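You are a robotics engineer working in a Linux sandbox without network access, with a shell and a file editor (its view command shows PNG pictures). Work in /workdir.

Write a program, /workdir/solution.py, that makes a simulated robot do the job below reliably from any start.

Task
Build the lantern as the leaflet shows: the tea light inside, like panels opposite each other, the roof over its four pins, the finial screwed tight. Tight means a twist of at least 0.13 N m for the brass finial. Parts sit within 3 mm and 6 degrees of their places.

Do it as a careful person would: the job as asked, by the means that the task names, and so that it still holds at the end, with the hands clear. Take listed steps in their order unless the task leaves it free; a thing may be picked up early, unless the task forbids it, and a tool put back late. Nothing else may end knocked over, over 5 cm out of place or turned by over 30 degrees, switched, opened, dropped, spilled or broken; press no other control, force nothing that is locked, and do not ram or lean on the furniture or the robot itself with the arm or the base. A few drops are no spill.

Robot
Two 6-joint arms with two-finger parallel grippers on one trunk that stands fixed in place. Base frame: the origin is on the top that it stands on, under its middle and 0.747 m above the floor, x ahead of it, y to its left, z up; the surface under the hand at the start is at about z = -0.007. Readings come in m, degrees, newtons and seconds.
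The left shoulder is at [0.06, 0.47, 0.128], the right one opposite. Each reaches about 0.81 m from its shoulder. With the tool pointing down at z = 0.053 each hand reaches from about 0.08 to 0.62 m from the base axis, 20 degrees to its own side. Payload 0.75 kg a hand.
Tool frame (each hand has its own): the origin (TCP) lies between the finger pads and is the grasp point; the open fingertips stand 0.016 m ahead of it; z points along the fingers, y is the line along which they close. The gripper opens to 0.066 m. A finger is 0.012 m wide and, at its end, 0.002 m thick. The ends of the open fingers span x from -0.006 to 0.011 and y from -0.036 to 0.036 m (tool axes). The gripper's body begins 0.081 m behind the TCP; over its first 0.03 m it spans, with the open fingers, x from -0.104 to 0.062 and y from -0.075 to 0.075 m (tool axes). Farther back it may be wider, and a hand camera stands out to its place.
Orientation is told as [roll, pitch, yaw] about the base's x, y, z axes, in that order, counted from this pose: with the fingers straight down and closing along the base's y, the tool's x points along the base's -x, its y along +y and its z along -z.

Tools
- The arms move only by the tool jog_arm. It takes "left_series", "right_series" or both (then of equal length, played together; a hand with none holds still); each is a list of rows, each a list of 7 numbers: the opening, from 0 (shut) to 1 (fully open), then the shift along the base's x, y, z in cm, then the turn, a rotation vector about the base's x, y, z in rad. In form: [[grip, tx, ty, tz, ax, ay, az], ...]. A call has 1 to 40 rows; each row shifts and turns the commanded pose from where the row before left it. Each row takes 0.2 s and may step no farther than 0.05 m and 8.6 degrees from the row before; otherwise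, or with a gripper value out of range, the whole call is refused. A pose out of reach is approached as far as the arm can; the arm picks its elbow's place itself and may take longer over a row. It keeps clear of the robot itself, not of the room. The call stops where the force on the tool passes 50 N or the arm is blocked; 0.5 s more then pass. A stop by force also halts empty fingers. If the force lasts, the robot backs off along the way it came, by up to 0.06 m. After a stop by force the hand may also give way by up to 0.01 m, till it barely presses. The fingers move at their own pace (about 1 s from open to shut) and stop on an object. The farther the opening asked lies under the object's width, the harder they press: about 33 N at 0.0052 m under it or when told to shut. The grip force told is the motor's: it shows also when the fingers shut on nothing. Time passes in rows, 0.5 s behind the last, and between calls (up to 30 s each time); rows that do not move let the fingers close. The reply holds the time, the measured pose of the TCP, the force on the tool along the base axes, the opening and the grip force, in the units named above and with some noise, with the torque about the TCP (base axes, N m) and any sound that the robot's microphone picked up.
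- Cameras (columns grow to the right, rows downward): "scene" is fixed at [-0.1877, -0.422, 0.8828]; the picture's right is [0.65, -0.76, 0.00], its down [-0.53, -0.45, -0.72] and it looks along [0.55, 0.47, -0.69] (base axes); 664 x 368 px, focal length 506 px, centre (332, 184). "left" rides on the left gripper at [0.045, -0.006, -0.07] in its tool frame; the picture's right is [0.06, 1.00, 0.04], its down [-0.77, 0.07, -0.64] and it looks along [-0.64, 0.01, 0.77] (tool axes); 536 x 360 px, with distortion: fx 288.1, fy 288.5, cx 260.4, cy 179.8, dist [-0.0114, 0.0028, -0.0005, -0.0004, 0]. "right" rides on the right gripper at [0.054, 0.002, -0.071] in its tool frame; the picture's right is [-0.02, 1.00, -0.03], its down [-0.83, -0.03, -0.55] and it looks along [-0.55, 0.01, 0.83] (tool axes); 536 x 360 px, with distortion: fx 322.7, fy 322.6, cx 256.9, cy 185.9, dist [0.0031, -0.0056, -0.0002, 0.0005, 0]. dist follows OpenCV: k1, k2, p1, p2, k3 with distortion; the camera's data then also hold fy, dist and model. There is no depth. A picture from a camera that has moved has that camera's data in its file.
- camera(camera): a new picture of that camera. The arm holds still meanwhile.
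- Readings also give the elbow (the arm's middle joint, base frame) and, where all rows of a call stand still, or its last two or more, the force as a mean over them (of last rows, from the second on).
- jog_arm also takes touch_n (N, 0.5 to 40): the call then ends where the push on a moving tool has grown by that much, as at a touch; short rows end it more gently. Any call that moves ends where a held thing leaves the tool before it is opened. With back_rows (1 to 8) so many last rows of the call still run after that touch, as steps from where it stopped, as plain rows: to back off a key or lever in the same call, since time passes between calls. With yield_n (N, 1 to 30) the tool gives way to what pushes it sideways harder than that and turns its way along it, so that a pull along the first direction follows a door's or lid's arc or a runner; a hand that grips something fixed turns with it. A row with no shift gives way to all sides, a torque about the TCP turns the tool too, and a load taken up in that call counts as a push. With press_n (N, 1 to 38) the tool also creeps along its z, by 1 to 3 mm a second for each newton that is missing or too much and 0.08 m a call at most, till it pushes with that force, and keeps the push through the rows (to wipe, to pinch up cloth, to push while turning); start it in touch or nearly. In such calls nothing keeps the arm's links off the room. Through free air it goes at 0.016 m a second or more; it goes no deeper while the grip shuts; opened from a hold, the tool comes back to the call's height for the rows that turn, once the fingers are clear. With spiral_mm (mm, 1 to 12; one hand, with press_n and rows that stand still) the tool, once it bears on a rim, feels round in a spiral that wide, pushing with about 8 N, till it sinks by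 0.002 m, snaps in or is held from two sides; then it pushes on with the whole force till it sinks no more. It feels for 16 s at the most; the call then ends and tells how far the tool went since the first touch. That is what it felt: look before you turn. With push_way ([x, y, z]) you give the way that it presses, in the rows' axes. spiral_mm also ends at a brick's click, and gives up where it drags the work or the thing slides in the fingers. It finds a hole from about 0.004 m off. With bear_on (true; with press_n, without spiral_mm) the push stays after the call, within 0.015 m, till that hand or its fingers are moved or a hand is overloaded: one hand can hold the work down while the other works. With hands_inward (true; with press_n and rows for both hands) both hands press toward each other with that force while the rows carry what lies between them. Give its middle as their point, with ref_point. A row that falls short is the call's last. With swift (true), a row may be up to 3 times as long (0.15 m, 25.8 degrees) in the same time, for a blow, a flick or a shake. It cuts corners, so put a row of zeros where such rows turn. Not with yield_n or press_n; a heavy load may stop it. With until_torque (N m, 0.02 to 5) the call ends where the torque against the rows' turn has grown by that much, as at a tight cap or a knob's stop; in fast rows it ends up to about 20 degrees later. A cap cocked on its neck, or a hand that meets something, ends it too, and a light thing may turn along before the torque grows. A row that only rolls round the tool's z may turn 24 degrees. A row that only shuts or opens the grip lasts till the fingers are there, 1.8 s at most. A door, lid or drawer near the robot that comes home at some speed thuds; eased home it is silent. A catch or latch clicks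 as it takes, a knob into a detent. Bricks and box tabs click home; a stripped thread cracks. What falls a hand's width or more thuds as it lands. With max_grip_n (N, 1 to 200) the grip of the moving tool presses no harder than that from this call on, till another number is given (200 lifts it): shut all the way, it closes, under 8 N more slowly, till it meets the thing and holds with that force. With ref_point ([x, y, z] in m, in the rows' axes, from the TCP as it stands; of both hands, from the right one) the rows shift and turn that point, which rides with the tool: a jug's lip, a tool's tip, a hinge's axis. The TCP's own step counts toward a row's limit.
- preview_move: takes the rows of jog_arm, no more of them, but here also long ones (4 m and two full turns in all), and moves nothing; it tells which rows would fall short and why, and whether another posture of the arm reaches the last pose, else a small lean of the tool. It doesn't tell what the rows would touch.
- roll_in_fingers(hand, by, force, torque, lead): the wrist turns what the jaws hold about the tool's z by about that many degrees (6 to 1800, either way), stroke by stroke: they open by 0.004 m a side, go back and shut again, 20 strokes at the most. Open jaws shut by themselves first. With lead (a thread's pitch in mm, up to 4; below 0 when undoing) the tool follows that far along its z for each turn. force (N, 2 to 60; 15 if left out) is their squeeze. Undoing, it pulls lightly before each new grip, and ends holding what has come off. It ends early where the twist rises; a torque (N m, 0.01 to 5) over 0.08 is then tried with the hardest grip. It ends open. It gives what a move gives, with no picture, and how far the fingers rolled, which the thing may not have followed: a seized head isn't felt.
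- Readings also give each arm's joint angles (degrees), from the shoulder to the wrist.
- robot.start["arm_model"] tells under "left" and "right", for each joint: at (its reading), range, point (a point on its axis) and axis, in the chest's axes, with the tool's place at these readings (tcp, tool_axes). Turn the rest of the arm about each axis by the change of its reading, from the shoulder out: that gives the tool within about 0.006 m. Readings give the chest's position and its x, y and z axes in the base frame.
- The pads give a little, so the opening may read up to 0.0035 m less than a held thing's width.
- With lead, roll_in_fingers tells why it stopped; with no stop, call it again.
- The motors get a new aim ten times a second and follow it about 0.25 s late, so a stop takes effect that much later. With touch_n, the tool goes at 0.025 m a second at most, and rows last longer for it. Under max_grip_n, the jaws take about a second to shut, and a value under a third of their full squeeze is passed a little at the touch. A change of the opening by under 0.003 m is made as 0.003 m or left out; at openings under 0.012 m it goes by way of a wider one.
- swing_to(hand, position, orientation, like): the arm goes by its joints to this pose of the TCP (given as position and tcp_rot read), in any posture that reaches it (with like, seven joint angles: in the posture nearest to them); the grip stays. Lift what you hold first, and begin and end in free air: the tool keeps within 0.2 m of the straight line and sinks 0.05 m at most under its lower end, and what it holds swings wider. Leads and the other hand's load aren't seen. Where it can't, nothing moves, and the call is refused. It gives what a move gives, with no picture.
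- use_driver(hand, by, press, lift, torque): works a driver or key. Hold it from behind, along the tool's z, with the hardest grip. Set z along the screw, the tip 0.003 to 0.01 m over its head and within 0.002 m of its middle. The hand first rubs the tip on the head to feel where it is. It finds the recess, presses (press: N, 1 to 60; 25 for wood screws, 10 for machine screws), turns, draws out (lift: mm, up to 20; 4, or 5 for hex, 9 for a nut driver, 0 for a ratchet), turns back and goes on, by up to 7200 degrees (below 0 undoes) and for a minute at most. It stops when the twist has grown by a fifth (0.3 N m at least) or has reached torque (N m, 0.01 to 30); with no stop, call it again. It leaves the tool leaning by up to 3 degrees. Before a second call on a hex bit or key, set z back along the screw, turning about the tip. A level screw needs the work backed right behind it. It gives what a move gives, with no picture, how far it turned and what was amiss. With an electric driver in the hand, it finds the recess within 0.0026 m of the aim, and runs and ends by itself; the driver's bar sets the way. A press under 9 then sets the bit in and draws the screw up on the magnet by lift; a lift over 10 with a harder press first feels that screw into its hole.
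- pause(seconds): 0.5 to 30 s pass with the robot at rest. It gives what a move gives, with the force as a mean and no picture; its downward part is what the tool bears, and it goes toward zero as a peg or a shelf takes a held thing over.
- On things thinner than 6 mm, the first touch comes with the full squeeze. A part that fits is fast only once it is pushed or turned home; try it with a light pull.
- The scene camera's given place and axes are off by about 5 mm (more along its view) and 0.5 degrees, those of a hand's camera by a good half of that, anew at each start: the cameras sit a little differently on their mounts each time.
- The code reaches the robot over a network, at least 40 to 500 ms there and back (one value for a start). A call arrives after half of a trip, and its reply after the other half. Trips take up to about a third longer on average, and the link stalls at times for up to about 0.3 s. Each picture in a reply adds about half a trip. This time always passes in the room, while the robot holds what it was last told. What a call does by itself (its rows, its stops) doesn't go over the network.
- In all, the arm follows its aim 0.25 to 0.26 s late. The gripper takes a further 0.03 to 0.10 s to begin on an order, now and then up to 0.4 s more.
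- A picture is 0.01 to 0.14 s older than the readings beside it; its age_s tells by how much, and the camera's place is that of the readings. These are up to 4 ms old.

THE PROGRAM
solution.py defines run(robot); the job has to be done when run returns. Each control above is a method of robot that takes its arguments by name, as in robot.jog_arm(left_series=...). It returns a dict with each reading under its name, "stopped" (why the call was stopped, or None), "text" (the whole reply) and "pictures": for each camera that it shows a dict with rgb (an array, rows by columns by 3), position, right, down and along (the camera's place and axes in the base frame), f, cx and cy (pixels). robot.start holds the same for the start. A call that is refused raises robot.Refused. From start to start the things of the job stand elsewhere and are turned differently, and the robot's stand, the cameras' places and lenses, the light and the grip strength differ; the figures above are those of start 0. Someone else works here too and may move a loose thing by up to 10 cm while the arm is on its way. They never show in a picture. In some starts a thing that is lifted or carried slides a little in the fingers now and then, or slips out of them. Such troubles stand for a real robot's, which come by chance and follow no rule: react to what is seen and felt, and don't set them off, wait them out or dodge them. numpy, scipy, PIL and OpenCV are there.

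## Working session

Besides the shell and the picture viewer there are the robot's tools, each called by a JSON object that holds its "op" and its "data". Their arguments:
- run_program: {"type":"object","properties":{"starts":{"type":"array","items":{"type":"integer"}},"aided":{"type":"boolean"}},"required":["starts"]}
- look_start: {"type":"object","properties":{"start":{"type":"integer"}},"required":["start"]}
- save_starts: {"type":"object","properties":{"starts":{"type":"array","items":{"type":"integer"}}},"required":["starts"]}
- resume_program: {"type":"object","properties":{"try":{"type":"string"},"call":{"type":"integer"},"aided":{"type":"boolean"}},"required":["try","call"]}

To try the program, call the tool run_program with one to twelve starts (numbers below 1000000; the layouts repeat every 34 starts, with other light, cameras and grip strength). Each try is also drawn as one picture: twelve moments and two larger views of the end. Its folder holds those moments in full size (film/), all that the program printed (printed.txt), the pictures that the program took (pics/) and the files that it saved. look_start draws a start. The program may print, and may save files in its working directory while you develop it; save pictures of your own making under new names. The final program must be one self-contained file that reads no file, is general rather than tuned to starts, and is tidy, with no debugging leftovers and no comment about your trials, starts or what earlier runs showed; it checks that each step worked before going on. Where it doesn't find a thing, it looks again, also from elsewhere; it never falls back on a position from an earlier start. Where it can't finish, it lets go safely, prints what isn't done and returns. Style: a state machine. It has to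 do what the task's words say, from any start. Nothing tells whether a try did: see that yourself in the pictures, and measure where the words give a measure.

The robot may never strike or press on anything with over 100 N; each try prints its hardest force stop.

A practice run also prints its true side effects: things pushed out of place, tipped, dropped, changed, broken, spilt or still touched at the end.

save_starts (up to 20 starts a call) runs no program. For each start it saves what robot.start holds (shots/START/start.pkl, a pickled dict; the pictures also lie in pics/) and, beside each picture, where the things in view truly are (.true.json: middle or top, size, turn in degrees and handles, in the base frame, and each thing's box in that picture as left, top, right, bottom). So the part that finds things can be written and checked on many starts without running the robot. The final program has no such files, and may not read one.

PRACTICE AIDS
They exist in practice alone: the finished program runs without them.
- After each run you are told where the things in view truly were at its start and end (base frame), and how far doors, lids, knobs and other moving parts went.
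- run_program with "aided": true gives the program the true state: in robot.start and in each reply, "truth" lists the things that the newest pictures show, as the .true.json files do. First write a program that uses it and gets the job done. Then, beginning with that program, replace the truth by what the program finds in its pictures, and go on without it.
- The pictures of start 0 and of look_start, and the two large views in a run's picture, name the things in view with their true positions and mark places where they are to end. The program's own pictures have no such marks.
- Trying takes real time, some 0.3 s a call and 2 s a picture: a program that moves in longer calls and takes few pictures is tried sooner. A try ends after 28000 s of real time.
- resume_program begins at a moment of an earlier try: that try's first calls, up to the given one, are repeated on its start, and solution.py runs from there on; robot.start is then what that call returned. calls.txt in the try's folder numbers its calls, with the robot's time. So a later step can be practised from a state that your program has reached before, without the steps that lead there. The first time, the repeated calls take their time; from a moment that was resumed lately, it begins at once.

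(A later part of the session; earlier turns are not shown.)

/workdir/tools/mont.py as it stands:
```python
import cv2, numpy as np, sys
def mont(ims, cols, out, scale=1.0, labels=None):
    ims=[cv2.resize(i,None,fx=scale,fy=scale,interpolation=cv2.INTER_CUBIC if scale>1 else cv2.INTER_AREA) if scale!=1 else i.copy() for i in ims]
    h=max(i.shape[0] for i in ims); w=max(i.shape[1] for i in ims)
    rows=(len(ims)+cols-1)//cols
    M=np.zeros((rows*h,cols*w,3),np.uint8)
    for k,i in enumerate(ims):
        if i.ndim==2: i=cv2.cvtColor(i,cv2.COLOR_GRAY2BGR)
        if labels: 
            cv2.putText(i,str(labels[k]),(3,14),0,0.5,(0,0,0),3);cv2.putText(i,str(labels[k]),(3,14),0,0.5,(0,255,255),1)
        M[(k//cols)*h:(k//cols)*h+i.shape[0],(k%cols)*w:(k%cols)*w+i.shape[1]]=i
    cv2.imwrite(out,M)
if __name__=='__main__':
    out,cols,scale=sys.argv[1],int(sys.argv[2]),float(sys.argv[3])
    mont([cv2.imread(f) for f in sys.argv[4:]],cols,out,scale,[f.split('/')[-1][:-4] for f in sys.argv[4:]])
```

View /workdir/view/a.jpg

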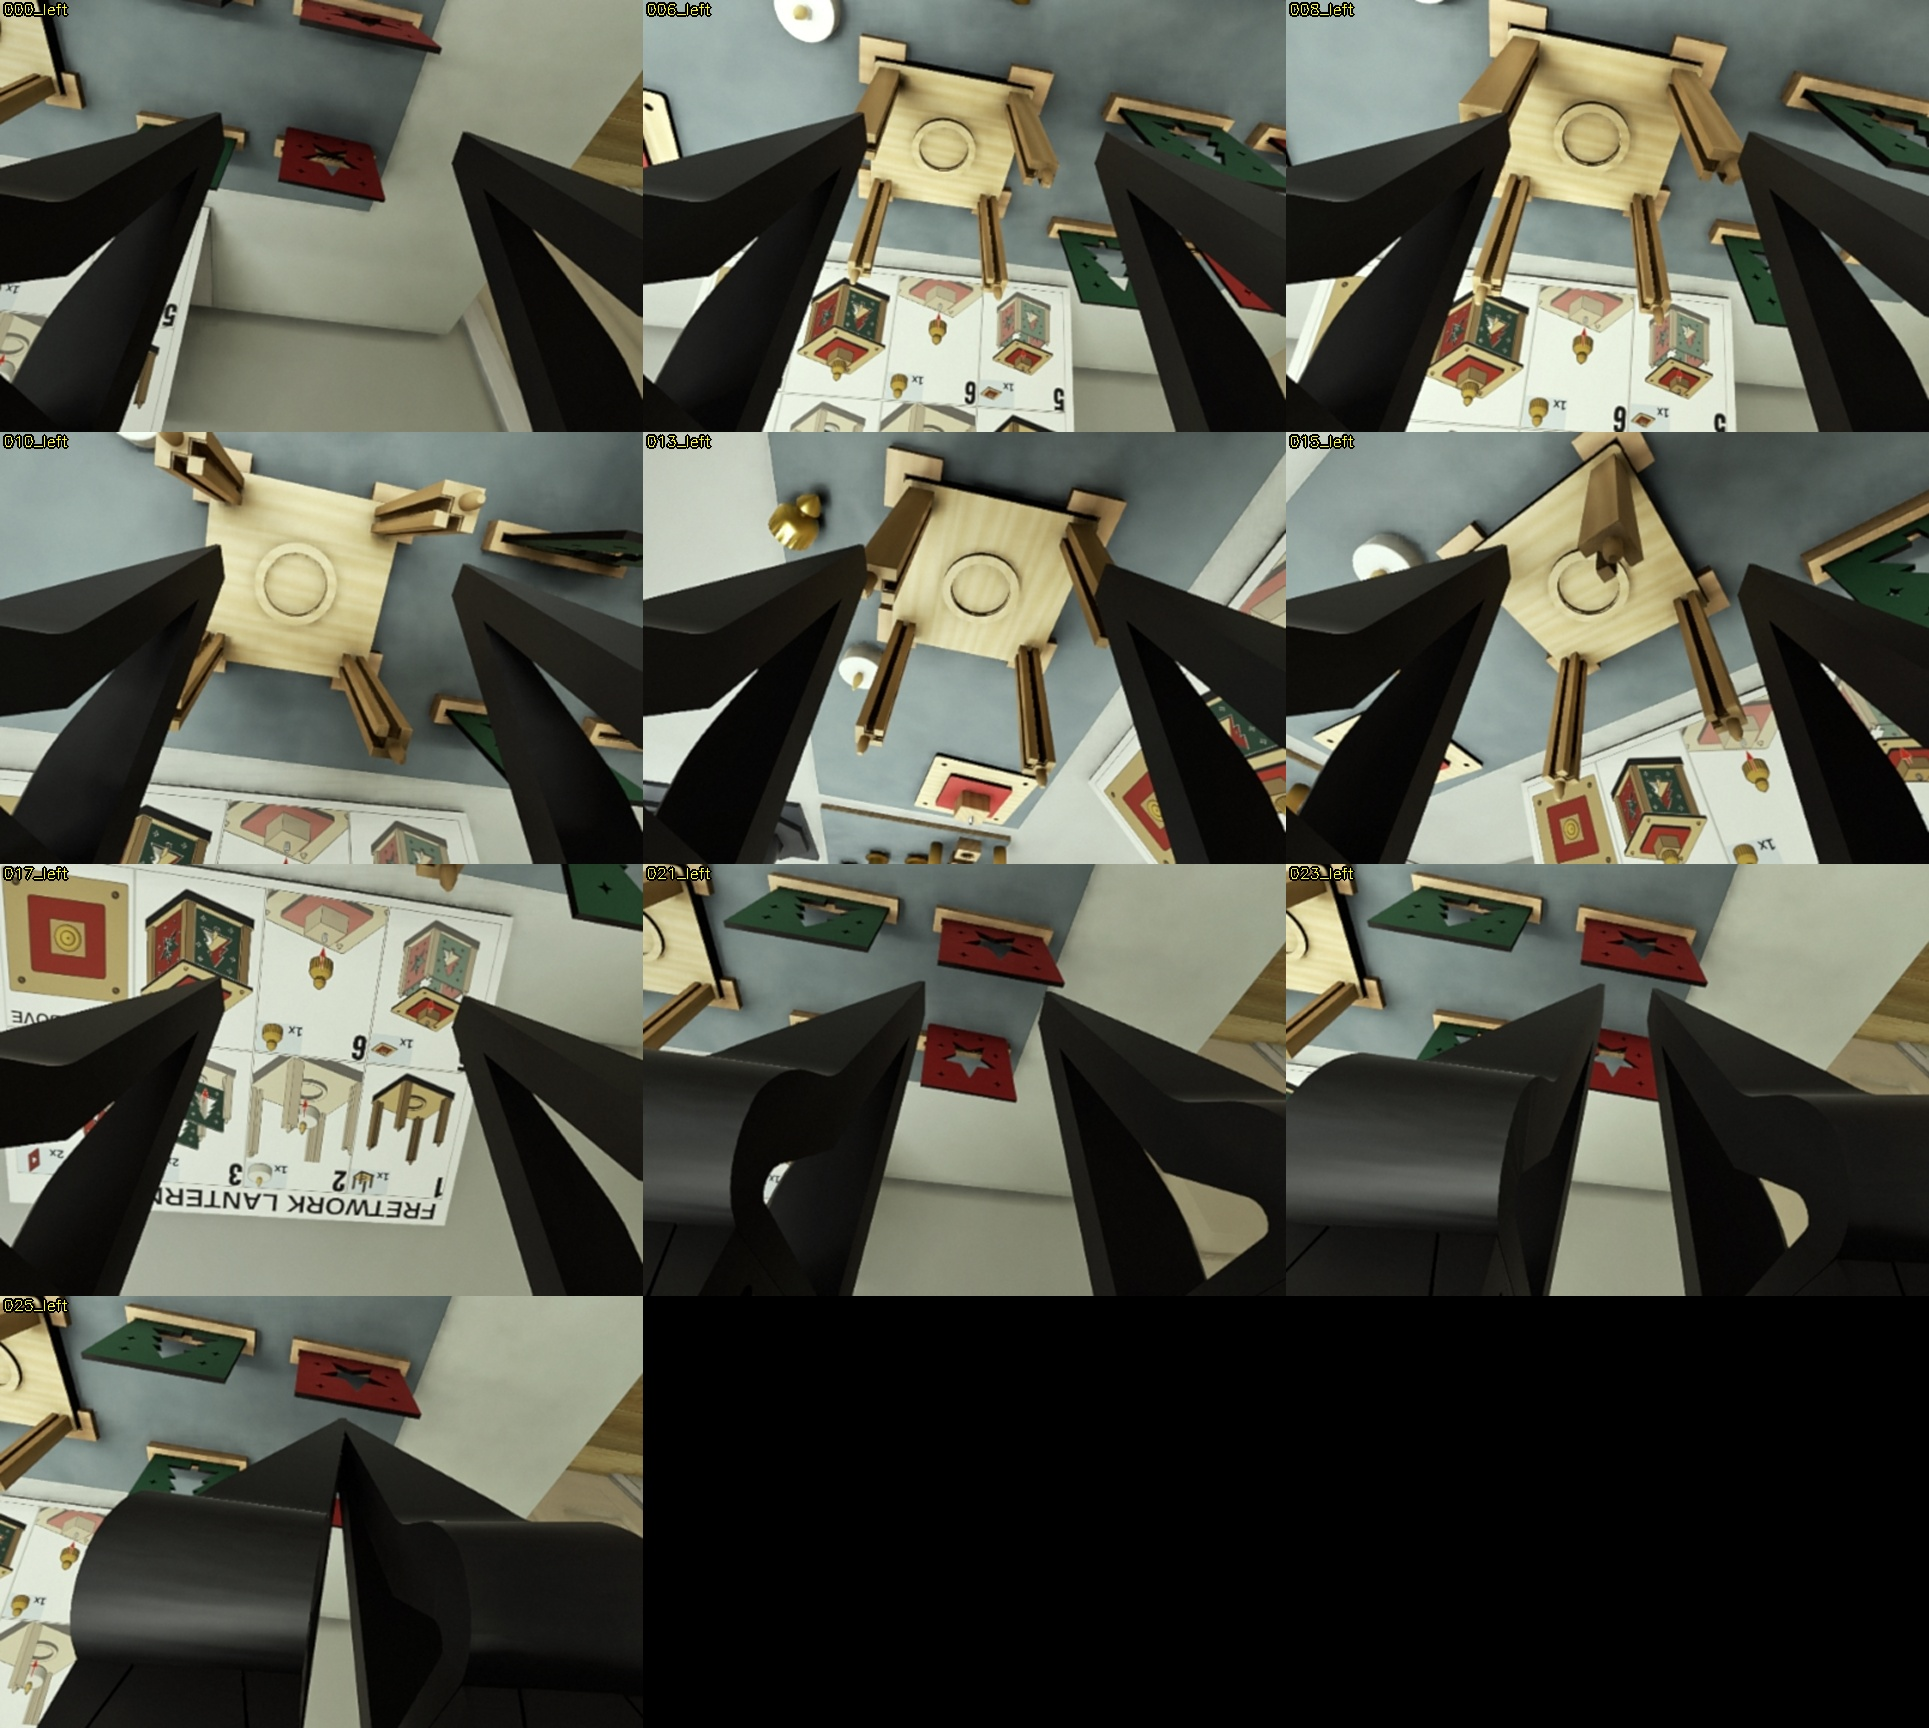

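View /workdir/view/b.jpg

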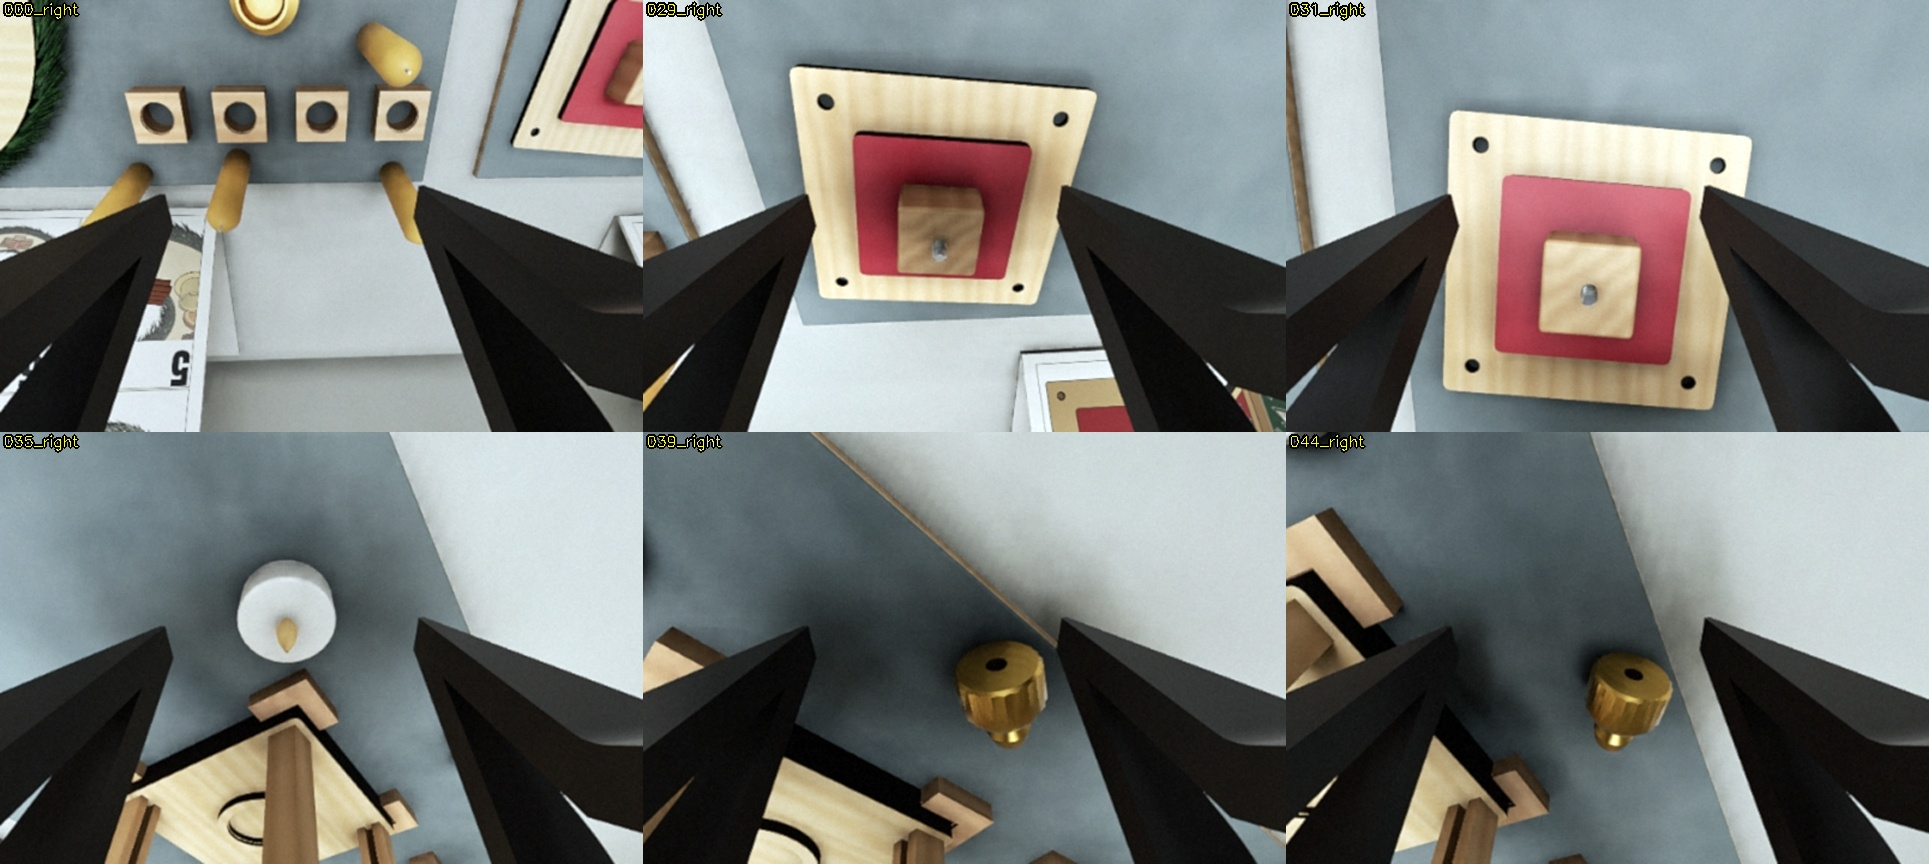

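{"op": "save_starts", "data": {"starts": [34,68,102,35,69,103,36,70,1000,1034]}}

```text
shots/34: start.pkl, pics/000_scene.true.json, pics/000_right.true.json, pics/000_left.true.json
shots/68: start.pkl, pics/000_scene.true.json, pics/000_right.true.json, pics/000_left.true.json
shots/102: start.pkl, pics/000_scene.true.json, pics/000_right.true.json, pics/000_left.true.json
shots/35: start.pkl, pics/000_scene.true.json, pics/000_right.true.json, pics/000_left.true.json
shots/69: start.pkl, pics/000_scene.true.json, pics/000_right.true.json, pics/000_left.true.json
shots/103: start.pkl, pics/000_scene.true.json, pics/000_right.true.json, pics/000_left.true.json
shots/36: start.pkl, pics/000_scene.true.json, pics/000_right.true.json, pics/000_left.true.json
shots/70: start.pkl, pics/000_scene.true.json, pics/000_right.true.json, pics/000_left.true.json
shots/1000: start.pkl, pics/000_scene.true.json, pics/000_right.true.json, pics/000_left.true.json
shots/1034: start.pkl, pics/000_scene.true.json, pics/000_right.true.json, pics/000_left.true.json
```

```bash
cd /workdir && cat > tools/lay.py <<'E'
import json,sys,pickle
K={'battery tea light':'T','fir panel':'F','star panel':'S','lantern roof':'R','brass finial':'N','lantern frame':'L'}
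def things(i):
    T={}
    for c in ['scene','left','right']:
        for a in json.load(open(f'/workdir/shots/{i}/pics/000_{c}.true.json'))['things']:
            T[(a['name'],tuple(a['centre']))]=a
    return list(T.values())
if __name__=='__main__':
  for i in sys.argv[1:]:
    s=''
    for a in things(i):
        k=K.get(a['name'])
        if k: s+=f" {k}({a['centre'][0]*1000:.0f},{a['centre'][1]*1000:.0f},{a['yaw']:.0f})"
        if k in ('N','L'): s+=f"[{a['size'][0]*1000:.0f} t{a['tilt']} z{a['foot_top_z'][0]*1000:.0f}]"
    print(i,s,pickle.load(open(f'/workdir/shots/{i}/start.pkl','rb'))['pictures']['scene']['position'])
E
python3 tools/lay.py 0 34 68 102 1 35 69 103 2 36 70 1000 1034
python3 -c "
import sys; sys.path.insert(0,'tools')
from mont import *
a=cv2.imread('runs/003_start0/pics/010_left.png');b=cv2.imread('runs/003_start0/pics/015_left.png')
mont([a[0:90,120:220],a[20:110,310:410],a[190:280,260:360],b[50:140,220:320]],4,'view/a.png',4.5)
"

```

```text
0  T(287,-42,-29) F(333,231,86) F(461,222,86) S(342,363,86) S(454,357,83) R(412,-237,171) N(257,86,39)[27 t90 z2] L(375,55,-94)[116 t0 z2] [-0.1877 -0.422   0.8828]
34  T(287,-42,-29) F(333,231,86) F(461,222,86) S(342,363,86) S(454,357,83) R(412,-237,171) N(257,86,39)[27 t90 z2] L(375,55,-94)[116 t0 z2] [-0.8636  1.425   1.3833]
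68  T(287,-42,-29) F(333,231,86) F(461,222,86) S(342,363,86) S(454,357,83) R(412,-237,171) N(257,86,39)[27 t90 z2] L(375,55,-94)[116 t0 z2] [-0.3764  0.9382  1.447 ]
102  T(287,-42,-29) F(333,231,86) F(461,222,86) S(342,363,86) S(454,357,83) R(412,-237,171) N(257,86,39)[27 t90 z2] L(375,55,-94)[116 t0 z2] [-0.0638 -0.3808  0.8897]
1  T(276,-294,76) F(468,310,-93) F(441,177,83) S(343,317,87) S(336,188,87) R(426,-220,13) N(269,69,11)[26 t90 z4] L(379,17,-93)[113 t0 z4] [-0.2231 -0.7347  0.9953]
35  T(276,-294,76) F(468,310,-93) F(441,177,83) S(344,317,87) S(336,188,87) R(426,-220,13) N(269,69,11)[26 t90 z4] L(379,17,-93)[113 t0 z4] [0.0866 1.0736 0.7696]
69  T(276,-294,76) F(468,310,-93) F(441,177,83) S(344,317,87) S(336,188,87) R(426,-220,13) N(269,69,11)[26 t90 z4] L(379,17,-93)[113 t0 z4] [-0.4638 -0.7202  1.4164]
103  T(276,-294,76) F(468,310,-93) F(441,177,83) S(344,317,87) S(336,188,87) R(426,-220,13) N(269,69,10)[26 t90 z4] L(379,17,-93)[113 t0 z4] [-0.3265 -0.7039  1.4998]
2  T(327,-169,174) F(404,375,85) F(374,239,97) S(258,373,92) S(286,236,87) R(462,-250,-8) N(155,-55,-179)[26 t90 z-10] L(320,71,-88)[116 t0 z3] [-0.4173 -0.9162  1.4321]
36  T(327,-169,174) F(404,375,85) F(374,239,97) S(258,373,92) S(286,236,87) R(462,-250,-8) N(141,-57,-167)[26 t90 z-9] L(320,71,-88)[116 t0 z3] [-0.1885 -0.5821  0.7658]
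70  T(327,-169,174) F(404,375,85) F(374,239,97) S(258,373,92) S(286,236,87) R(462,-250,-8) N(129,-65,37)[26 t113 z-19] L(320,71,-88)[116 t0 z3] [-0.4546 -1.2171  1.0952]
1000  T(308,-41,110) F(259,375,87) F(406,244,96) S(294,238,-86) S(393,382,-79) R(435,-223,8) N(244,14,144)[26 t90 z8] L(359,71,-86)[115 t0 z8] [-0.5881 -0.8903  1.2467]
1034  T(308,-41,110) F(259,375,87) F(406,244,96) S(294,238,-86) S(393,382,-79) R(435,-223,8) N(244,14,144)[26 t90 z8] [-0.0641 -0.5013  0.9283]
```

View /workdir/view/a.png

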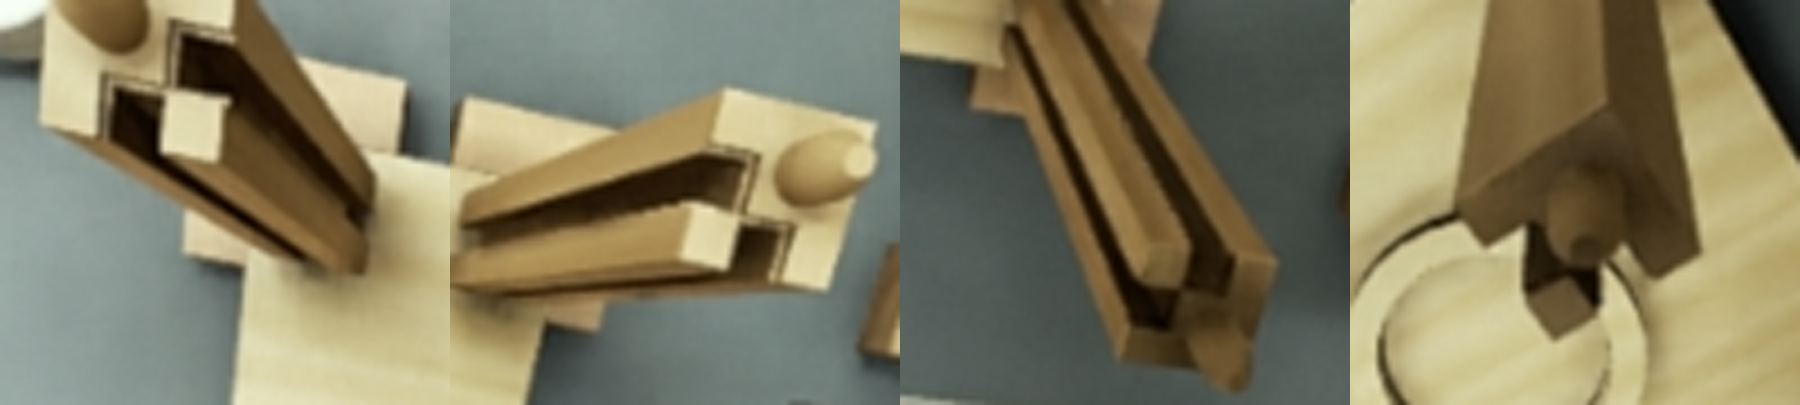

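```bash
cd /workdir && mkdir -p src exp
cat > src/a_base.py <<'E'
import itertools

import cv2
import numpy as np
from scipy.spatial.transform import Rotation

MM = 0.001
X, Y, Z = np.eye(3)
DOWN = np.diag([-1.0, 1.0, -1.0])


# ---------------------------------------------------------------- geometry

def turn(vector):
    """Rotation matrix of a rotation vector in radians."""
    return cv2.Rodrigues(np.asarray(vector, float).reshape(3, 1))[0]


def turn_of(matrix):
    """Rotation vector of a rotation matrix."""
    return Rotation.from_matrix(matrix[:3, :3]).as_rotvec()


def about(axis, degrees):
    return turn(np.asarray(axis, float) * np.radians(degrees))


def pose(position=(0, 0, 0), axes=None):
    result = np.eye(4)
    result[:3, 3] = position
    if axes is not None:
        result[:3, :3] = axes
    return result


def inverse(p):
    return pose(-p[:3, :3].T @ p[:3, 3], p[:3, :3].T)


def carry(p, points):
    """Points taken from a pose's own axes into its parent's."""
    return np.asarray(points, float) @ p[:3, :3].T + p[:3, 3]


def shifted(p, shift):
    return pose(p[:3, 3] + shift, p[:3, :3])


def gap_between(a, b):
    """Shift and rotation vector, in the parent's axes, that lead from pose a to pose b."""
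    return b[:3, 3] - a[:3, 3], turn_of(b[:3, :3] @ a[:3, :3].T)


def stepped(p, shift, vector):
    return pose(p[:3, 3] + shift, turn(vector) @ p[:3, :3])


def unit(v):
    return np.asarray(v, float) / np.linalg.norm(v, axis=-1, keepdims=True)


def norm(v):
    return float(np.linalg.norm(v))


def wrap(degrees, period=360.0):
    return (degrees + period / 2) % period - period / 2


def heading(v):
    return float(np.degrees(np.arctan2(v[1], v[0])))


def hand_axes(yaw, lean=0.0):
    """Tool axes with the camera facing along yaw and the fingers leaning that way by lean."""
    return about(Z, yaw) @ about(Y, -lean) @ DOWN


# -------------------------------------------------------------- kinematics

class Kinematics:
    """The six joints of one arm, in radians."""

    USED = [0, 1, 3, 4, 5, 6]

    def __init__(self, start, side):
        model = start["arm_model"][side]
        chest = pose(start["chest position"], np.array(start["chest axes"]).T)
        self.zero = np.radians(model["at"])[self.USED]
        self.limits = np.radians(model["range"])[self.USED]
        self.points = carry(chest, np.array(model["point"])[self.USED])
        self.axes = unit(np.array(model["axis"])[self.USED] @ chest[:3, :3].T)
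        axes = Rotation.from_matrix(np.array(model["tool_axes"]).T).as_matrix()
        self.tool = chest @ pose(model["tcp"], axes)
        self.shoulder = self.points[1]
        self.wrist = carry(inverse(self.tool), self.points[4])
        self.upper = norm(self.points[2] - self.points[1])
        self.fore = norm(self.points[4] - self.points[2])

    def chain(self, q):
        """The tool's pose, and every joint's point and axis."""
        total, points, axes = np.eye(4), [], []
        for point, axis, angle in zip(self.points, self.axes, q - self.zero):
            points.append(carry(total, point))
            axes.append(total[:3, :3] @ axis)
            spin = turn(axis * angle)
            total = total @ pose(point - spin @ point, spin)
        return total @ self.tool, np.array(points), np.array(axes)

    def forward(self, q):
        return self.chain(q)[0]

    def jacobian(self, q):
        tool, points, axes = self.chain(q)
        return tool, np.vstack([np.cross(axes, tool[:3, 3] - points).T, axes.T])

    def slack(self, tool):
        """How much farther from the shoulder the wrist could be at this pose."""
        return self.upper + self.fore - norm(carry(tool, self.wrist) - self.shoulder)

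    def solve(self, tool, near):
        """Joint angles for a pose, followed on from the given ones; None if there are none."""
        if self.slack(tool) < 0:
            return None
        q = np.array(near, float)
        for _ in range(60):
            now, jacobian = self.jacobian(q)
            miss = np.concatenate(gap_between(now, tool))
            if np.abs(miss).max() < 1e-6:
                return q
            step = jacobian.T @ np.linalg.solve(jacobian @ jacobian.T + 1e-7 * np.eye(6), miss)
            q += step * min(1.0, 0.3 / np.abs(step).max())
            q[2] = max(q[2], 0.02)
        return None

    def margin(self, q):
        """Degrees to the nearest joint limit."""
        return float(np.degrees(min((q - self.limits[:, 0]).min(), (self.limits[:, 1] - q).min())))


def read_pose(reply, side):
    axes = Rotation.from_euler("xyz", reply[side + "_tcp_rot"], degrees=True).as_matrix() @ DOWN
    return pose(reply[side + "_position"], axes)


def read_joints(reply, side):
    return np.radians(reply[side + "_joint angles"])[Kinematics.USED]
E
cat > exp/logger.py <<'E'


import pickle, time as _time, traceback
class Logger:
    def __init__(s, robot):
        s._r = robot; s.start = robot.start; s.Refused = robot.Refused
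        s.log = [('start', {}, s._slim(robot.start))]
    def _slim(s, r):
        r = dict(r)
        r['pictures'] = {k: {**{a: b for a, b in v.items() if a != 'rgb'}, 'png': cv2.imencode('.png', v['rgb'])[1]} for k, v in r.get('pictures', {}).items()}
        return r
    def note(s, tag, **k): s.log.append(('note', dict(tag=tag, **k), {}))
    def __getattr__(s, n):
        f = getattr(s._r, n)
        def g(**k):
            r = f(**k); s.log.append((n, k, r)); return r
        return g
    def save(s):
        pickle.dump([s.log[0]] + [(n, k, s._slim(r)) for n, k, r in s.log[1:]], open('log.pkl', 'wb'))
_run = run
def run(robot):
    r = Logger(robot)
    try: _run(r)
    except Exception: traceback.print_exc(); print(traceback.format_exc()[-600:])
    finally: r.save()
E
cat > tools/build.py <<'E'
import sys,glob
files=sys.argv[1:]
open('/workdir/solution.py','w').write('\n\n'.join(open(f).read().strip('\n')+'\n' for f in files))
E
cat > exp/e1.py <<'E'
class A:
    def __init__(s,robot,h):
        s.r=robot;s.h=h;s.last=robot.start;s.g=1.0;s.k=Kinematics(robot.start,h)
        s.c=read_pose(s.last,h); s.q=read_joints(s.last,h)
    def go(s,T,g=None,wait=1,**k):
        if g is not None:s.g=g
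        d,w=gap_between(s.c,T)
        n=int(max(1,np.ceil(norm(d)/0.03),np.ceil(norm(w)/0.13)))
        q=s.q
        for i in range(1,n+1):
            P=stepped(s.c,d*i/n,w*i/n)
            q=s.k.solve(P,q)
            if q is None or s.k.slack(P)<0.006 or s.k.margin(q)<3 or abs(q[4])<0.25: return False
        rows=[[s.g,*(d*100/n),*(w/n)]]*n+[[s.g,0,0,0,0,0,0]]*wait
        s.last=s.r.jog_arm(**{s.h+'_series':[[float(v) for v in r] for r in rows]},**k)
        s.c=T;s.q=q
        s.r.note('cmd',side=s.h,T=T,q=q)
        if s.last['stopped']: print(s.last['stopped'])
        return True
def run(robot):
    rng=np.random.default_rng(1)
    tr={t['name']:t for t in robot.start['truth']}
    F=np.array(tr['lantern frame']['centre'])
    arms=[A(robot,'left'),A(robot,'right')]
    homes=[pose([.3,.42,.25],DOWN),pose([.3,-.35,.25],DOWN)]
    for a,h in zip(arms,homes): a.go(h)
    robot.camera(camera='scene')
    for a,h,sg in zip(arms,homes,(1,-1)):
        n=0
        while n<22:
            yaw=-sg*rng.uniform(-30,130) if n<16 else -sg*rng.uniform(130,230); lean=rng.uniform(-25,40)
            ax=hand_axes(yaw,lean)
            cam=np.array([.05,0,-.07]); look=unit([-.32+0.006*lean,0,.9])
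            d=rng.uniform(.2,.32)
            p=F-ax@look*d-ax@cam+rng.normal(0,.008,3)
            if p[2]<0.155 or p[0]>0.46: continue
            if a.go(pose(p,ax),wait=2):
                robot.camera(camera=a.h); n+=1
        a.go(pose([.3,sg*.15,.22],hand_axes(-sg*90,0)))
        B=pose([F[0]-.03,F[1]+sg*.1,.19],hand_axes(-sg*80,15))
        print(a.go(B))
        for i in range(40):
            a.go(stepped(B,rng.normal(0,.004,3),rng.normal(0,.03,3)))
            if i%5==0: robot.camera(camera=a.h)
        a.go(h)
        for g in (1,.7,.4,.2,0.1,0):
            a.go(h,g,wait=4); robot.camera(camera=a.h)
E
python3 tools/build.py src/a_base.py exp/e1.py exp/logger.py
```

```text
(no output)
```

{"op": "run_program", "data": {"starts": [0,1,8,6], "aided": true}}

```text
start 0: the program ran to its end; ended at 260 s after 217 calls; force stops 0; side effects: none; picture: runs/005_start0/film.png
truly, at the start (base frame, m): battery tea light middle [0.287, -0.042, 0.02], turned -29.0 degrees; fir panel middle [0.333, 0.231, 0.05], turned 86.0 degrees; fir panel middle [0.461, 0.222, 0.05], turned 86.0 degrees; star panel middle [0.342, 0.363, 0.05], turned 86.0 degrees; star panel middle [0.454, 0.357, 0.05], turned 83.0 degrees; lantern roof middle [0.412, -0.237, 0.023], turned 171.0 degrees; brass finial middle [0.257, 0.086, 0.015], turned 39.0 degrees; beeswax candle middle [0.381, -0.416, 0.048], turned -148.0 degrees; beeswax candle middle [0.458, -0.515, 0.048], turned -61.0 degrees; beeswax candle middle [0.479, -0.398, 0.048], turned -134.0 degrees; brass candle cup middle [0.353, -0.481, 0.019], turned -64.0 degrees; beeswax candle middle [0.463, -0.591, 0.048], turned -70.0 degrees; advent ring middle [0.32, -0.738, 0.017], turned -94.0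 degrees; advent board middle [0.32, -0.739, 0.006], turned -94.0 degrees; advent leaflet middle [0.583, -0.756, 0.125], turned -94.0 degrees; lantern frame middle [0.375, 0.055, 0.064], turned -94.0 degrees
truly, at the end (base frame, m): battery tea light middle [0.287, -0.042, 0.02], turned -29.0 degrees; fir panel middle [0.333, 0.231, 0.05], turned 86.0 degrees; fir panel middle [0.461, 0.222, 0.05], turned 86.0 degrees; star panel middle [0.342, 0.363, 0.05], turned 86.0 degrees; star panel middle [0.454, 0.357, 0.05], turned 83.0 degrees; lantern roof middle [0.412, -0.237, 0.023], turned 171.0 degrees; brass finial middle [0.257, 0.086, 0.015], turned 39.0 degrees; beeswax candle middle [0.381, -0.416, 0.048], turned -148.0 degrees; brass candle cup middle [0.353, -0.481, 0.019], turned -64.0 degrees; brass candle cup middle [0.286, -0.491, 0.019], turned -63.0 degrees; beeswax candle middle [0.458, -0.515, 0.048], turned -61.0 degrees; brass candle cup middle [0.32, -0.572, 0.019], turned -85.0 degrees; brass candle cup middle [0.229, -0.563, 0.019], turned -120.0 degrees; beeswax candle middle [0.463, -0.591, 0.048], turned -70.0 degrees; lantern frame middle [0.375, 0.055, 0.064], turned -94.0 degrees; lantern board middle [0.375, 0.055, 0.003], turned -94.0 degrees
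True
True

start 1: the program ran to its end; ended at 267 s after 217 calls; force stops 0; side effects: none; picture: runs/005_start1/film.png
truly, at the start (base frame, m): battery tea light middle [0.276, -0.294, 0.022], turned 76.0 degrees; fir panel middle [0.468, 0.31, 0.052], turned -93.0 degrees; fir panel middle [0.441, 0.177, 0.052], turned 83.0 degrees; star panel middle [0.343, 0.317, 0.052], turned 87.0 degrees; star panel middle [0.336, 0.188, 0.052], turned 87.0 degrees; lantern roof middle [0.426, -0.22, 0.025], turned 13.0 degrees; brass finial middle [0.269, 0.069, 0.017], turned 11.0 degrees; lantern frame middle [0.379, 0.017, 0.065], turned -93.0 degrees; lantern board middle [0.379, 0.017, 0.006], turned -93.0 degrees; lantern leaflet middle [0.649, 0.038, 0.128], turned -96.0 degrees; brass candle cup middle [0.256, -0.441, 0.022], turned -60.0 degrees
truly, at the end (base frame, m): battery tea light middle [0.276, -0.294, 0.022], turned 76.0 degrees; fir panel middle [0.468, 0.31, 0.052], turned -93.0 degrees; fir panel middle [0.441, 0.177, 0.052], turned 83.0 degrees; star panel middle [0.343, 0.317, 0.052], turned 87.0 degrees; star panel middle [0.336, 0.188, 0.052], turned 87.0 degrees; lantern roof middle [0.426, -0.22, 0.025], turned 13.0 degrees; brass finial middle [0.269, 0.069, 0.017], turned 11.0 degrees; brass candle cup middle [0.256, -0.441, 0.022], turned -60.0 degrees; brass candle cup middle [0.321, -0.453, 0.022], turned -74.0 degrees; beeswax candle middle [0.381, -0.483, 0.05], turned -124.0 degrees; brass candle cup middle [0.269, -0.508, 0.022], turned -97.0 degrees; beeswax candle middle [0.435, -0.497, 0.05], turned -104.0 degrees; beeswax candle middle [0.432, -0.551, 0.05], turned -107.0 degrees; beeswax candle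 middle [0.39, -0.584, 0.05], turned -141.0 degrees; brass candle cup middle [0.327, -0.594, 0.022], turned -95.0 degrees; lantern frame middle [0.379, 0.017, 0.065], turned -93.0 degrees
True
True

start 8: the program ran to its end; ended at 319 s after 217 calls; force stops 0; side effects: none; picture: runs/005_start8/film.png
truly, at the start (base frame, m): battery tea light middle [0.246, -0.062, 0.017], turned -10.0 degrees; fir panel middle [0.347, 0.327, 0.045], turned 95.0 degrees; fir panel middle [0.348, 0.213, 0.045], turned 97.0 degrees; star panel middle [0.233, 0.312, 0.045], turned 91.0 degrees; star panel middle [0.228, 0.199, 0.045], turned 97.0 degrees; lantern roof middle [0.31, -0.218, 0.019], turned 109.0 degrees; brass finial middle [0.139, -0.099, 0.004], turned -14.0 degrees; lantern frame middle [0.297, 0.044, 0.058], turned -83.0 degrees; lantern board middle [0.297, 0.044, 0.001], turned -83.0 degrees; lantern leaflet middle [0.566, 0.02, 0.124], turned -87.0 degrees; beeswax candle middle [0.414, -0.411, 0.043], turned -76.0 degrees
truly, at the end (base frame, m): battery tea light middle [0.246, -0.062, 0.017], turned -10.0 degrees; fir panel middle [0.347, 0.327, 0.045], turned 95.0 degrees; fir panel middle [0.348, 0.213, 0.045], turned 97.0 degrees; star panel middle [0.233, 0.312, 0.045], turned 91.0 degrees; star panel middle [0.228, 0.199, 0.045], turned 97.0 degrees; lantern roof middle [0.31, -0.218, 0.019], turned 109.0 degrees; brass finial middle [0.139, -0.099, 0.004], turned -14.0 degrees; beeswax candle middle [0.414, -0.411, 0.043], turned -76.0 degrees; beeswax candle middle [0.423, -0.463, 0.043], turned -69.0 degrees; brass candle cup middle [0.337, -0.478, 0.014], turned -81.0 degrees; beeswax candle middle [0.433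, -0.514, 0.043], turned -71.0 degrees; brass candle cup middle [0.301, -0.531, 0.014], turned -101.0 degrees; beeswax candle middle [0.441, -0.566, 0.043], turned -78.0 degrees; brass candle cup middle [0.38, -0.597, 0.014], turned -34.0 degrees; brass candle cup middle [0.282, -0.619, 0.014], turned -114.0 degrees; lantern frame middle [0.297, 0.044, 0.058], turned -83.0 degrees
True
True

start 6: the program ran to its end; ended at 239 s after 217 calls; force stops 0; side effects: none; picture: runs/005_start6/film.png
truly, at the start (base frame, m): battery tea light middle [0.288, -0.18, 0.024], turned 56.0 degrees; fir panel middle [0.408, 0.308, 0.055], turned 91.0 degrees; fir panel middle [0.278, 0.306, 0.055], turned -89.0 degrees; star panel middle [0.383, 0.162, 0.055], turned -88.0 degrees; star panel middle [0.28, 0.172, 0.055], turned 91.0 degrees; lantern roof middle [0.447, -0.333, 0.027], turned 145.0 degrees; brass finial middle [0.255, -0.272, 0.019], turned 140.0 degrees; lantern frame middle [0.338, -0.002, 0.068], turned -89.0 degrees; lantern board middle [0.338, -0.002, 0.007], turned -89.0 degrees; lantern leaflet middle [0.607, 0.017, 0.129], turned -91.0 degrees; beeswax candle middle [0.435, -0.463, 0.049], turned -99.0 degrees; brass candle cup middle [0.327, -0.473, 0.021], turned -122.0 degrees; beeswax candle middle [0.386, -0.491, 0.049], turned -86.0 degrees
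truly, at the end (base frame, m): battery tea light middle [0.288, -0.18, 0.024], turned 56.0 degrees; fir panel middle [0.408, 0.308, 0.055], turned 91.0 degrees; fir panel middle [0.278, 0.306, 0.055], turned -89.0 degrees; star panel middle [0.383, 0.162, 0.055], turned -88.0 degrees; star panel middle [0.28, 0.172, 0.055], turned 91.0 degrees; lantern roof middle [0.447, -0.333, 0.027], turned 145.0 degrees; brass finial middle [0.255, -0.272, 0.019], turned 140.0 degrees; beeswax candle middle [0.386, -0.491, 0.049], turned -86.0 degrees; brass candle cup middle [0.327, -0.473, 0.021], turned -122.0 degrees; beeswax candle middle [0.435, -0.463, 0.049], turned -99.0 degrees; brass candle cup middle [0.339, -0.566, 0.021], turned -43.0 degrees; brass candle cup middle [0.267, -0.567, 0.021], turned -49.0 degrees; beeswax candle middle [0.48, -0.538, 0.049], turned -73.0 degrees; beeswax candle middle [0.439, -0.62, 0.049], turned -88.0 degrees; brass candle cup middle [0.281, -0.646, 0.021], turned -60.0 degrees; lantern frame middle [0.338, -0.002, 0.068], turned -89.0 degrees
True
True
```

```bash
cd /workdir && cat > tools/common.py <<'E'
import sys,pickle,glob,json,time
sys.path.insert(0,'/workdir/tools')
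from mont import mont
for _f in sorted(glob.glob('/workdir/src/*.py')): exec(compile(open(_f).read(),_f,'exec'))
np.set_printoptions(precision=2,suppress=True,linewidth=170)
def load(d):
    L=pickle.load(open(f'/workdir/runs/{d}/log.pkl','rb'))
    for n,k,r in L:
        for p in r.get('pictures',{}).values():
            if 'png' in p: p['rgb']=cv2.imdecode(p.pop('png'),1)
    return L
def truth(L):
    T={}
    for n,k,r in L:
        for t in r.get('truth',[]): T.setdefault(t['name'],t)
    return T
E
cat > /tmp/f.py <<'E'
exec(open('/workdir/tools/common.py').read())
for d in ['005_start0','005_start1','005_start8','005_start6']:
  L=load(d)
  for h in ['left','right']:
    K=Kinematics(L[0][2],h)
    rows=[];fk=[]
    for i,(n,k,r) in enumerate(L):
        if n=='note' and k['side']==h:
            r=L[i-1][2]; q=read_joints(r,h)
            fk.append(np.r_[np.array(gap_between(K.forward(q),read_pose(r,h)))[0]*1000])
            rows.append(np.r_[np.degrees(k['q']),np.degrees(q)])
    R=np.array(rows); E=R[:,6:]-R[:,:6]; D=np.diff(R[:,6:],axis=0); E=E[1:]
    print(d,h,'fkerr',np.abs(fk).max(0))
    for name,sl in (('big',slice(0,23)),('small',slice(24,64))):
        s=''
        for j in range(6):
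            up=E[sl][D[sl][:,j]>0.25,j]; dn=E[sl][D[sl][:,j]<-0.25,j]
            s+=f' | {up.mean():.2f}~{up.std():.2f} {dn.mean():.2f}~{dn.std():.2f}'
        print('  ',name,s)
    if d=='005_start0' and h=='left':
        for a,b in zip(D[24:50],E[24:50]): print(a,b)
E
python3 /tmp/f.py 2>/dev/null
```

```text
005_start0 left fkerr [0.59 0.46 0.65]
   big  | -0.17~0.26 -0.23~0.21 | 0.24~0.86 1.63~1.33 | -0.28~1.30 -0.36~1.38 | 0.58~0.50 0.07~0.51 | 0.79~1.09 0.63~1.23 | -0.49~0.30 -0.20~0.45
   small  | -0.90~0.09 -0.57~0.10 | -0.19~0.11 1.63~0.07 | -0.49~0.16 0.36~0.12 | 0.84~0.15 1.07~0.13 | 0.58~0.15 1.11~0.16 | -1.08~0.19 -0.76~0.14
[-0.5 -0.1  0.3  1.5 -1.  -3.2] [-0.72  1.53 -0.38  1.03  1.05 -0.92]
[ 0.7 -0.7  1.  -1.9 -0.5  4.3] [-1.08  1.58 -0.23  1.11  0.86 -1.37]
[ 0.2 -1.   1.7 -0.4 -2.6 -0.2] [-0.99  1.63 -0.37  0.98  0.88 -0.91]
[ 0.2  0.  -2.3  0.5  3.9 -3.7] [-0.97  0.11  0.4   0.88  0.44 -0.87]
[-0.3  0.   0.  -0.5 -0.6  0.4] [-0.76 -0.25 -0.42  1.39  1.14 -1.47]
[-2.4  0.2 -0.2  5.8  1.2 -1.7] [-0.61 -0.21  0.17  0.78  0.79 -0.85]
[ 2.6  0.1  1.3 -5.6 -1.4  4.3] [-0.93  1.61 -0.6   1.05  1.05 -1.05]
[ 0.   0.  -0.6  0.3 -0.5 -0.2] [-0.61  1.04  0.05  0.92  1.45 -0.96]
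[ 0.5  0.  -0.1 -2.2 -0.8 -0.7] [-0.81  0.78 -0.67  0.94  1.18 -0.68]
[-1.2  0.9 -2.1  4.2  3.4 -1.3] [-0.69 -0.19  0.31  0.96  0.64 -0.87]
[ 2.2  0.1  0.5 -6.3  0.1  3.3] [-0.98 -0.13 -0.36  1.17  0.61 -1.27]
[-2.3  0.1  0.   4.8  0.  -2.5] [-0.42 -0.3   0.02  0.47  1.19 -0.56]
[ 0.   0.   1.3 -0.1 -1.3 -0.4] [-0.89  1.3  -0.17  0.87  0.83 -0.95]
[ 1.5  0.   0.  -1.7  0.   4.4] [-0.8   1.39 -0.12  0.79  0.68 -0.83]
[-1.9  0.1 -1.8  3.1  2.7 -4. ] [-0.49 -0.3   0.43  0.81  0.54 -0.72]
[ 0.1 -0.4  2.3  0.  -3.9 -0.4] [-0.98  1.8  -0.71  0.86  1.31 -0.92]
[ 0.7  0.  -2.  -3.3  1.6  4.3] [-0.99  0.28  0.32  1.17  0.6  -1.27]
[ 1.  -0.7  2.7  0.3 -3.2 -1.9] [-0.94  1.59 -0.48  0.97  1.26 -0.94]
[-0.9 -1.6  2.   1.8 -0.2 -2. ] [-0.61  1.67 -0.47  0.99  1.1  -0.73]
[ 0.5  0.7 -1.9 -0.9  0.4  3.1] [-0.87 -0.16  0.34  0.98  0.79 -1.05]
[-2.4  0.3 -1.2  3.8  1.8 -4.4] [-0.65 -0.18  0.31  0.95  0.85 -0.73]
[ 1.4  0.   2.2 -4.5 -2.4  2.8] [-0.99  1.03 -0.78  1.16  1.37 -1.1 ]
[ 0.9  0.  -2.4  0.9  3.6 -0.9] [-1.   -0.2   0.5   0.96  0.45 -0.98]
[-2.2  0.   1.8  4.  -2.1 -1.5] [-0.59  1.31 -0.47  0.73  1.09 -0.83]
[ 0.   0.2 -2.2 -0.7  1.4 -0.6] [-0.94 -0.2   0.36  1.05  0.65 -0.72]
[ 0.9  0.1  0.7 -2.9 -0.7  3.7] [-0.8   0.56 -0.7   0.86  1.2  -0.94]
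005_start0 right fkerr [0.78 0.57 0.72]
   big  | -0.13~0.25 -0.01~0.17 | 0.47~1.09 1.65~1.25 | -0.46~1.76 -0.72~2.58 | 0.22~0.36 0.14~0.65 | 0.93~1.74 0.51~1.61 | -0.27~0.52 0.01~0.33
   small  | -0.40~0.06 -0.07~0.08 | -0.49~0.14 1.75~0.12 | -0.16~0.15 0.89~0.22 | 0.21~0.11 0.48~0.12 | -0.21~0.20 0.25~0.19 | -0.36~0.15 0.15~0.16
005_start1 left fkerr [0.79 0.54 0.67]
   big  | -0.33~0.29 -0.24~0.27 | 0.24~0.99 1.55~1.09 | -0.06~1.51 -0.17~1.72 | 0.54~0.61 0.54~0.62 | 1.14~1.44 0.61~1.51 | -0.59~0.41 -0.16~0.64
   small  | -0.73~0.07 -0.37~0.07 | -0.52~0.10 1.46~0.06 | -0.20~0.16 0.73~0.17 | 0.80~0.12 1.06~0.14 | 0.45~0.17 1.00~0.15 | -0.96~0.18 -0.48~0.16
005_start1 right fkerr [0.66 0.62 0.7 ]
   big  | -0.23~0.32 -0.20~0.22 | 0.35~1.66 1.23~1.35 | -0.68~1.86 -0.84~2.90 | 0.80~0.55 0.29~0.58 | 1.29~2.34 1.38~1.63 | -0.56~0.62 0.13~0.64
   small  | -0.77~0.08 -0.43~0.06 | -0.37~0.11 1.58~0.11 | -0.73~0.20 0.28~0.17 | 1.28~0.15 1.67~0.13 | 1.24~0.20 1.74~0.19 | -1.18~0.25 -0.68~0.21
005_start8 left fkerr [0.57 0.71 0.59]
   big  | 0.00~0.31 0.06~0.34 | 0.64~1.31 1.42~0.98 | -0.80~1.20 -1.07~2.22 | 0.21~0.83 -0.06~0.77 | 1.11~1.45 0.88~1.38 | -0.36~0.47 0.01~0.30
   small  | -0.73~0.11 -0.32~0.11 | -0.94~0.09 0.61~0.09 | -0.02~0.16 1.00~0.12 | 0.81~0.12 1.13~0.15 | 0.02~0.19 0.55~0.21 | -1.07~0.21 -0.61~0.16
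005_start8 right fkerr [0.68 0.69 0.8 ]
   big  | -0.25~0.27 -0.38~0.23 | 0.45~2.64 3.00~2.37 | -3.18~3.89 -2.13~5.16 | 1.14~0.35 0.51~0.64 | 2.17~3.38 2.53~2.73 | -0.55~0.84 0.33~1.32
   small  | -0.94~0.08 -0.68~0.12 | -0.57~0.13 1.60~0.13 | -1.09~0.21 -0.21~0.17 | 1.43~0.19 1.72~0.20 | 1.12~0.20 1.74~0.17 | -1.26~0.24 -0.73~0.17
005_start6 left fkerr [0.56 0.63 0.82]
   big  | -0.25~0.25 -0.25~0.24 | 0.54~1.95 1.93~1.27 | -1.10~1.89 -1.69~3.64 | 0.52~0.69 0.53~0.63 | 1.91~2.46 1.28~1.70 | -0.73~0.36 -0.10~0.62
   small  | -0.84~0.06 -0.49~0.10 | -0.56~0.10 1.59~0.09 | -0.73~0.12 0.04~0.19 | 1.00~0.13 1.29~0.12 | 0.97~0.14 1.43~0.19 | -1.12~0.18 -0.74~0.20
005_start6 right fkerr [0.55 0.46 0.85]
   big  | -0.20~0.18 -0.17~0.28 | 1.25~1.75 1.90~1.15 | -1.60~1.08 -2.05~2.91 | 0.49~0.63 0.44~0.45 | 1.85~1.96 1.65~1.51 | -0.39~0.35 0.53~0.80
   small  | -0.68~0.07 -0.43~0.09 | -0.42~0.09 1.65~0.10 | -0.73~0.18 0.11~0.15 | 1.06~0.14 1.31~0.13 | 1.01~0.18 1.36~0.21 | -0.75~0.17 -0.42~0.11
```

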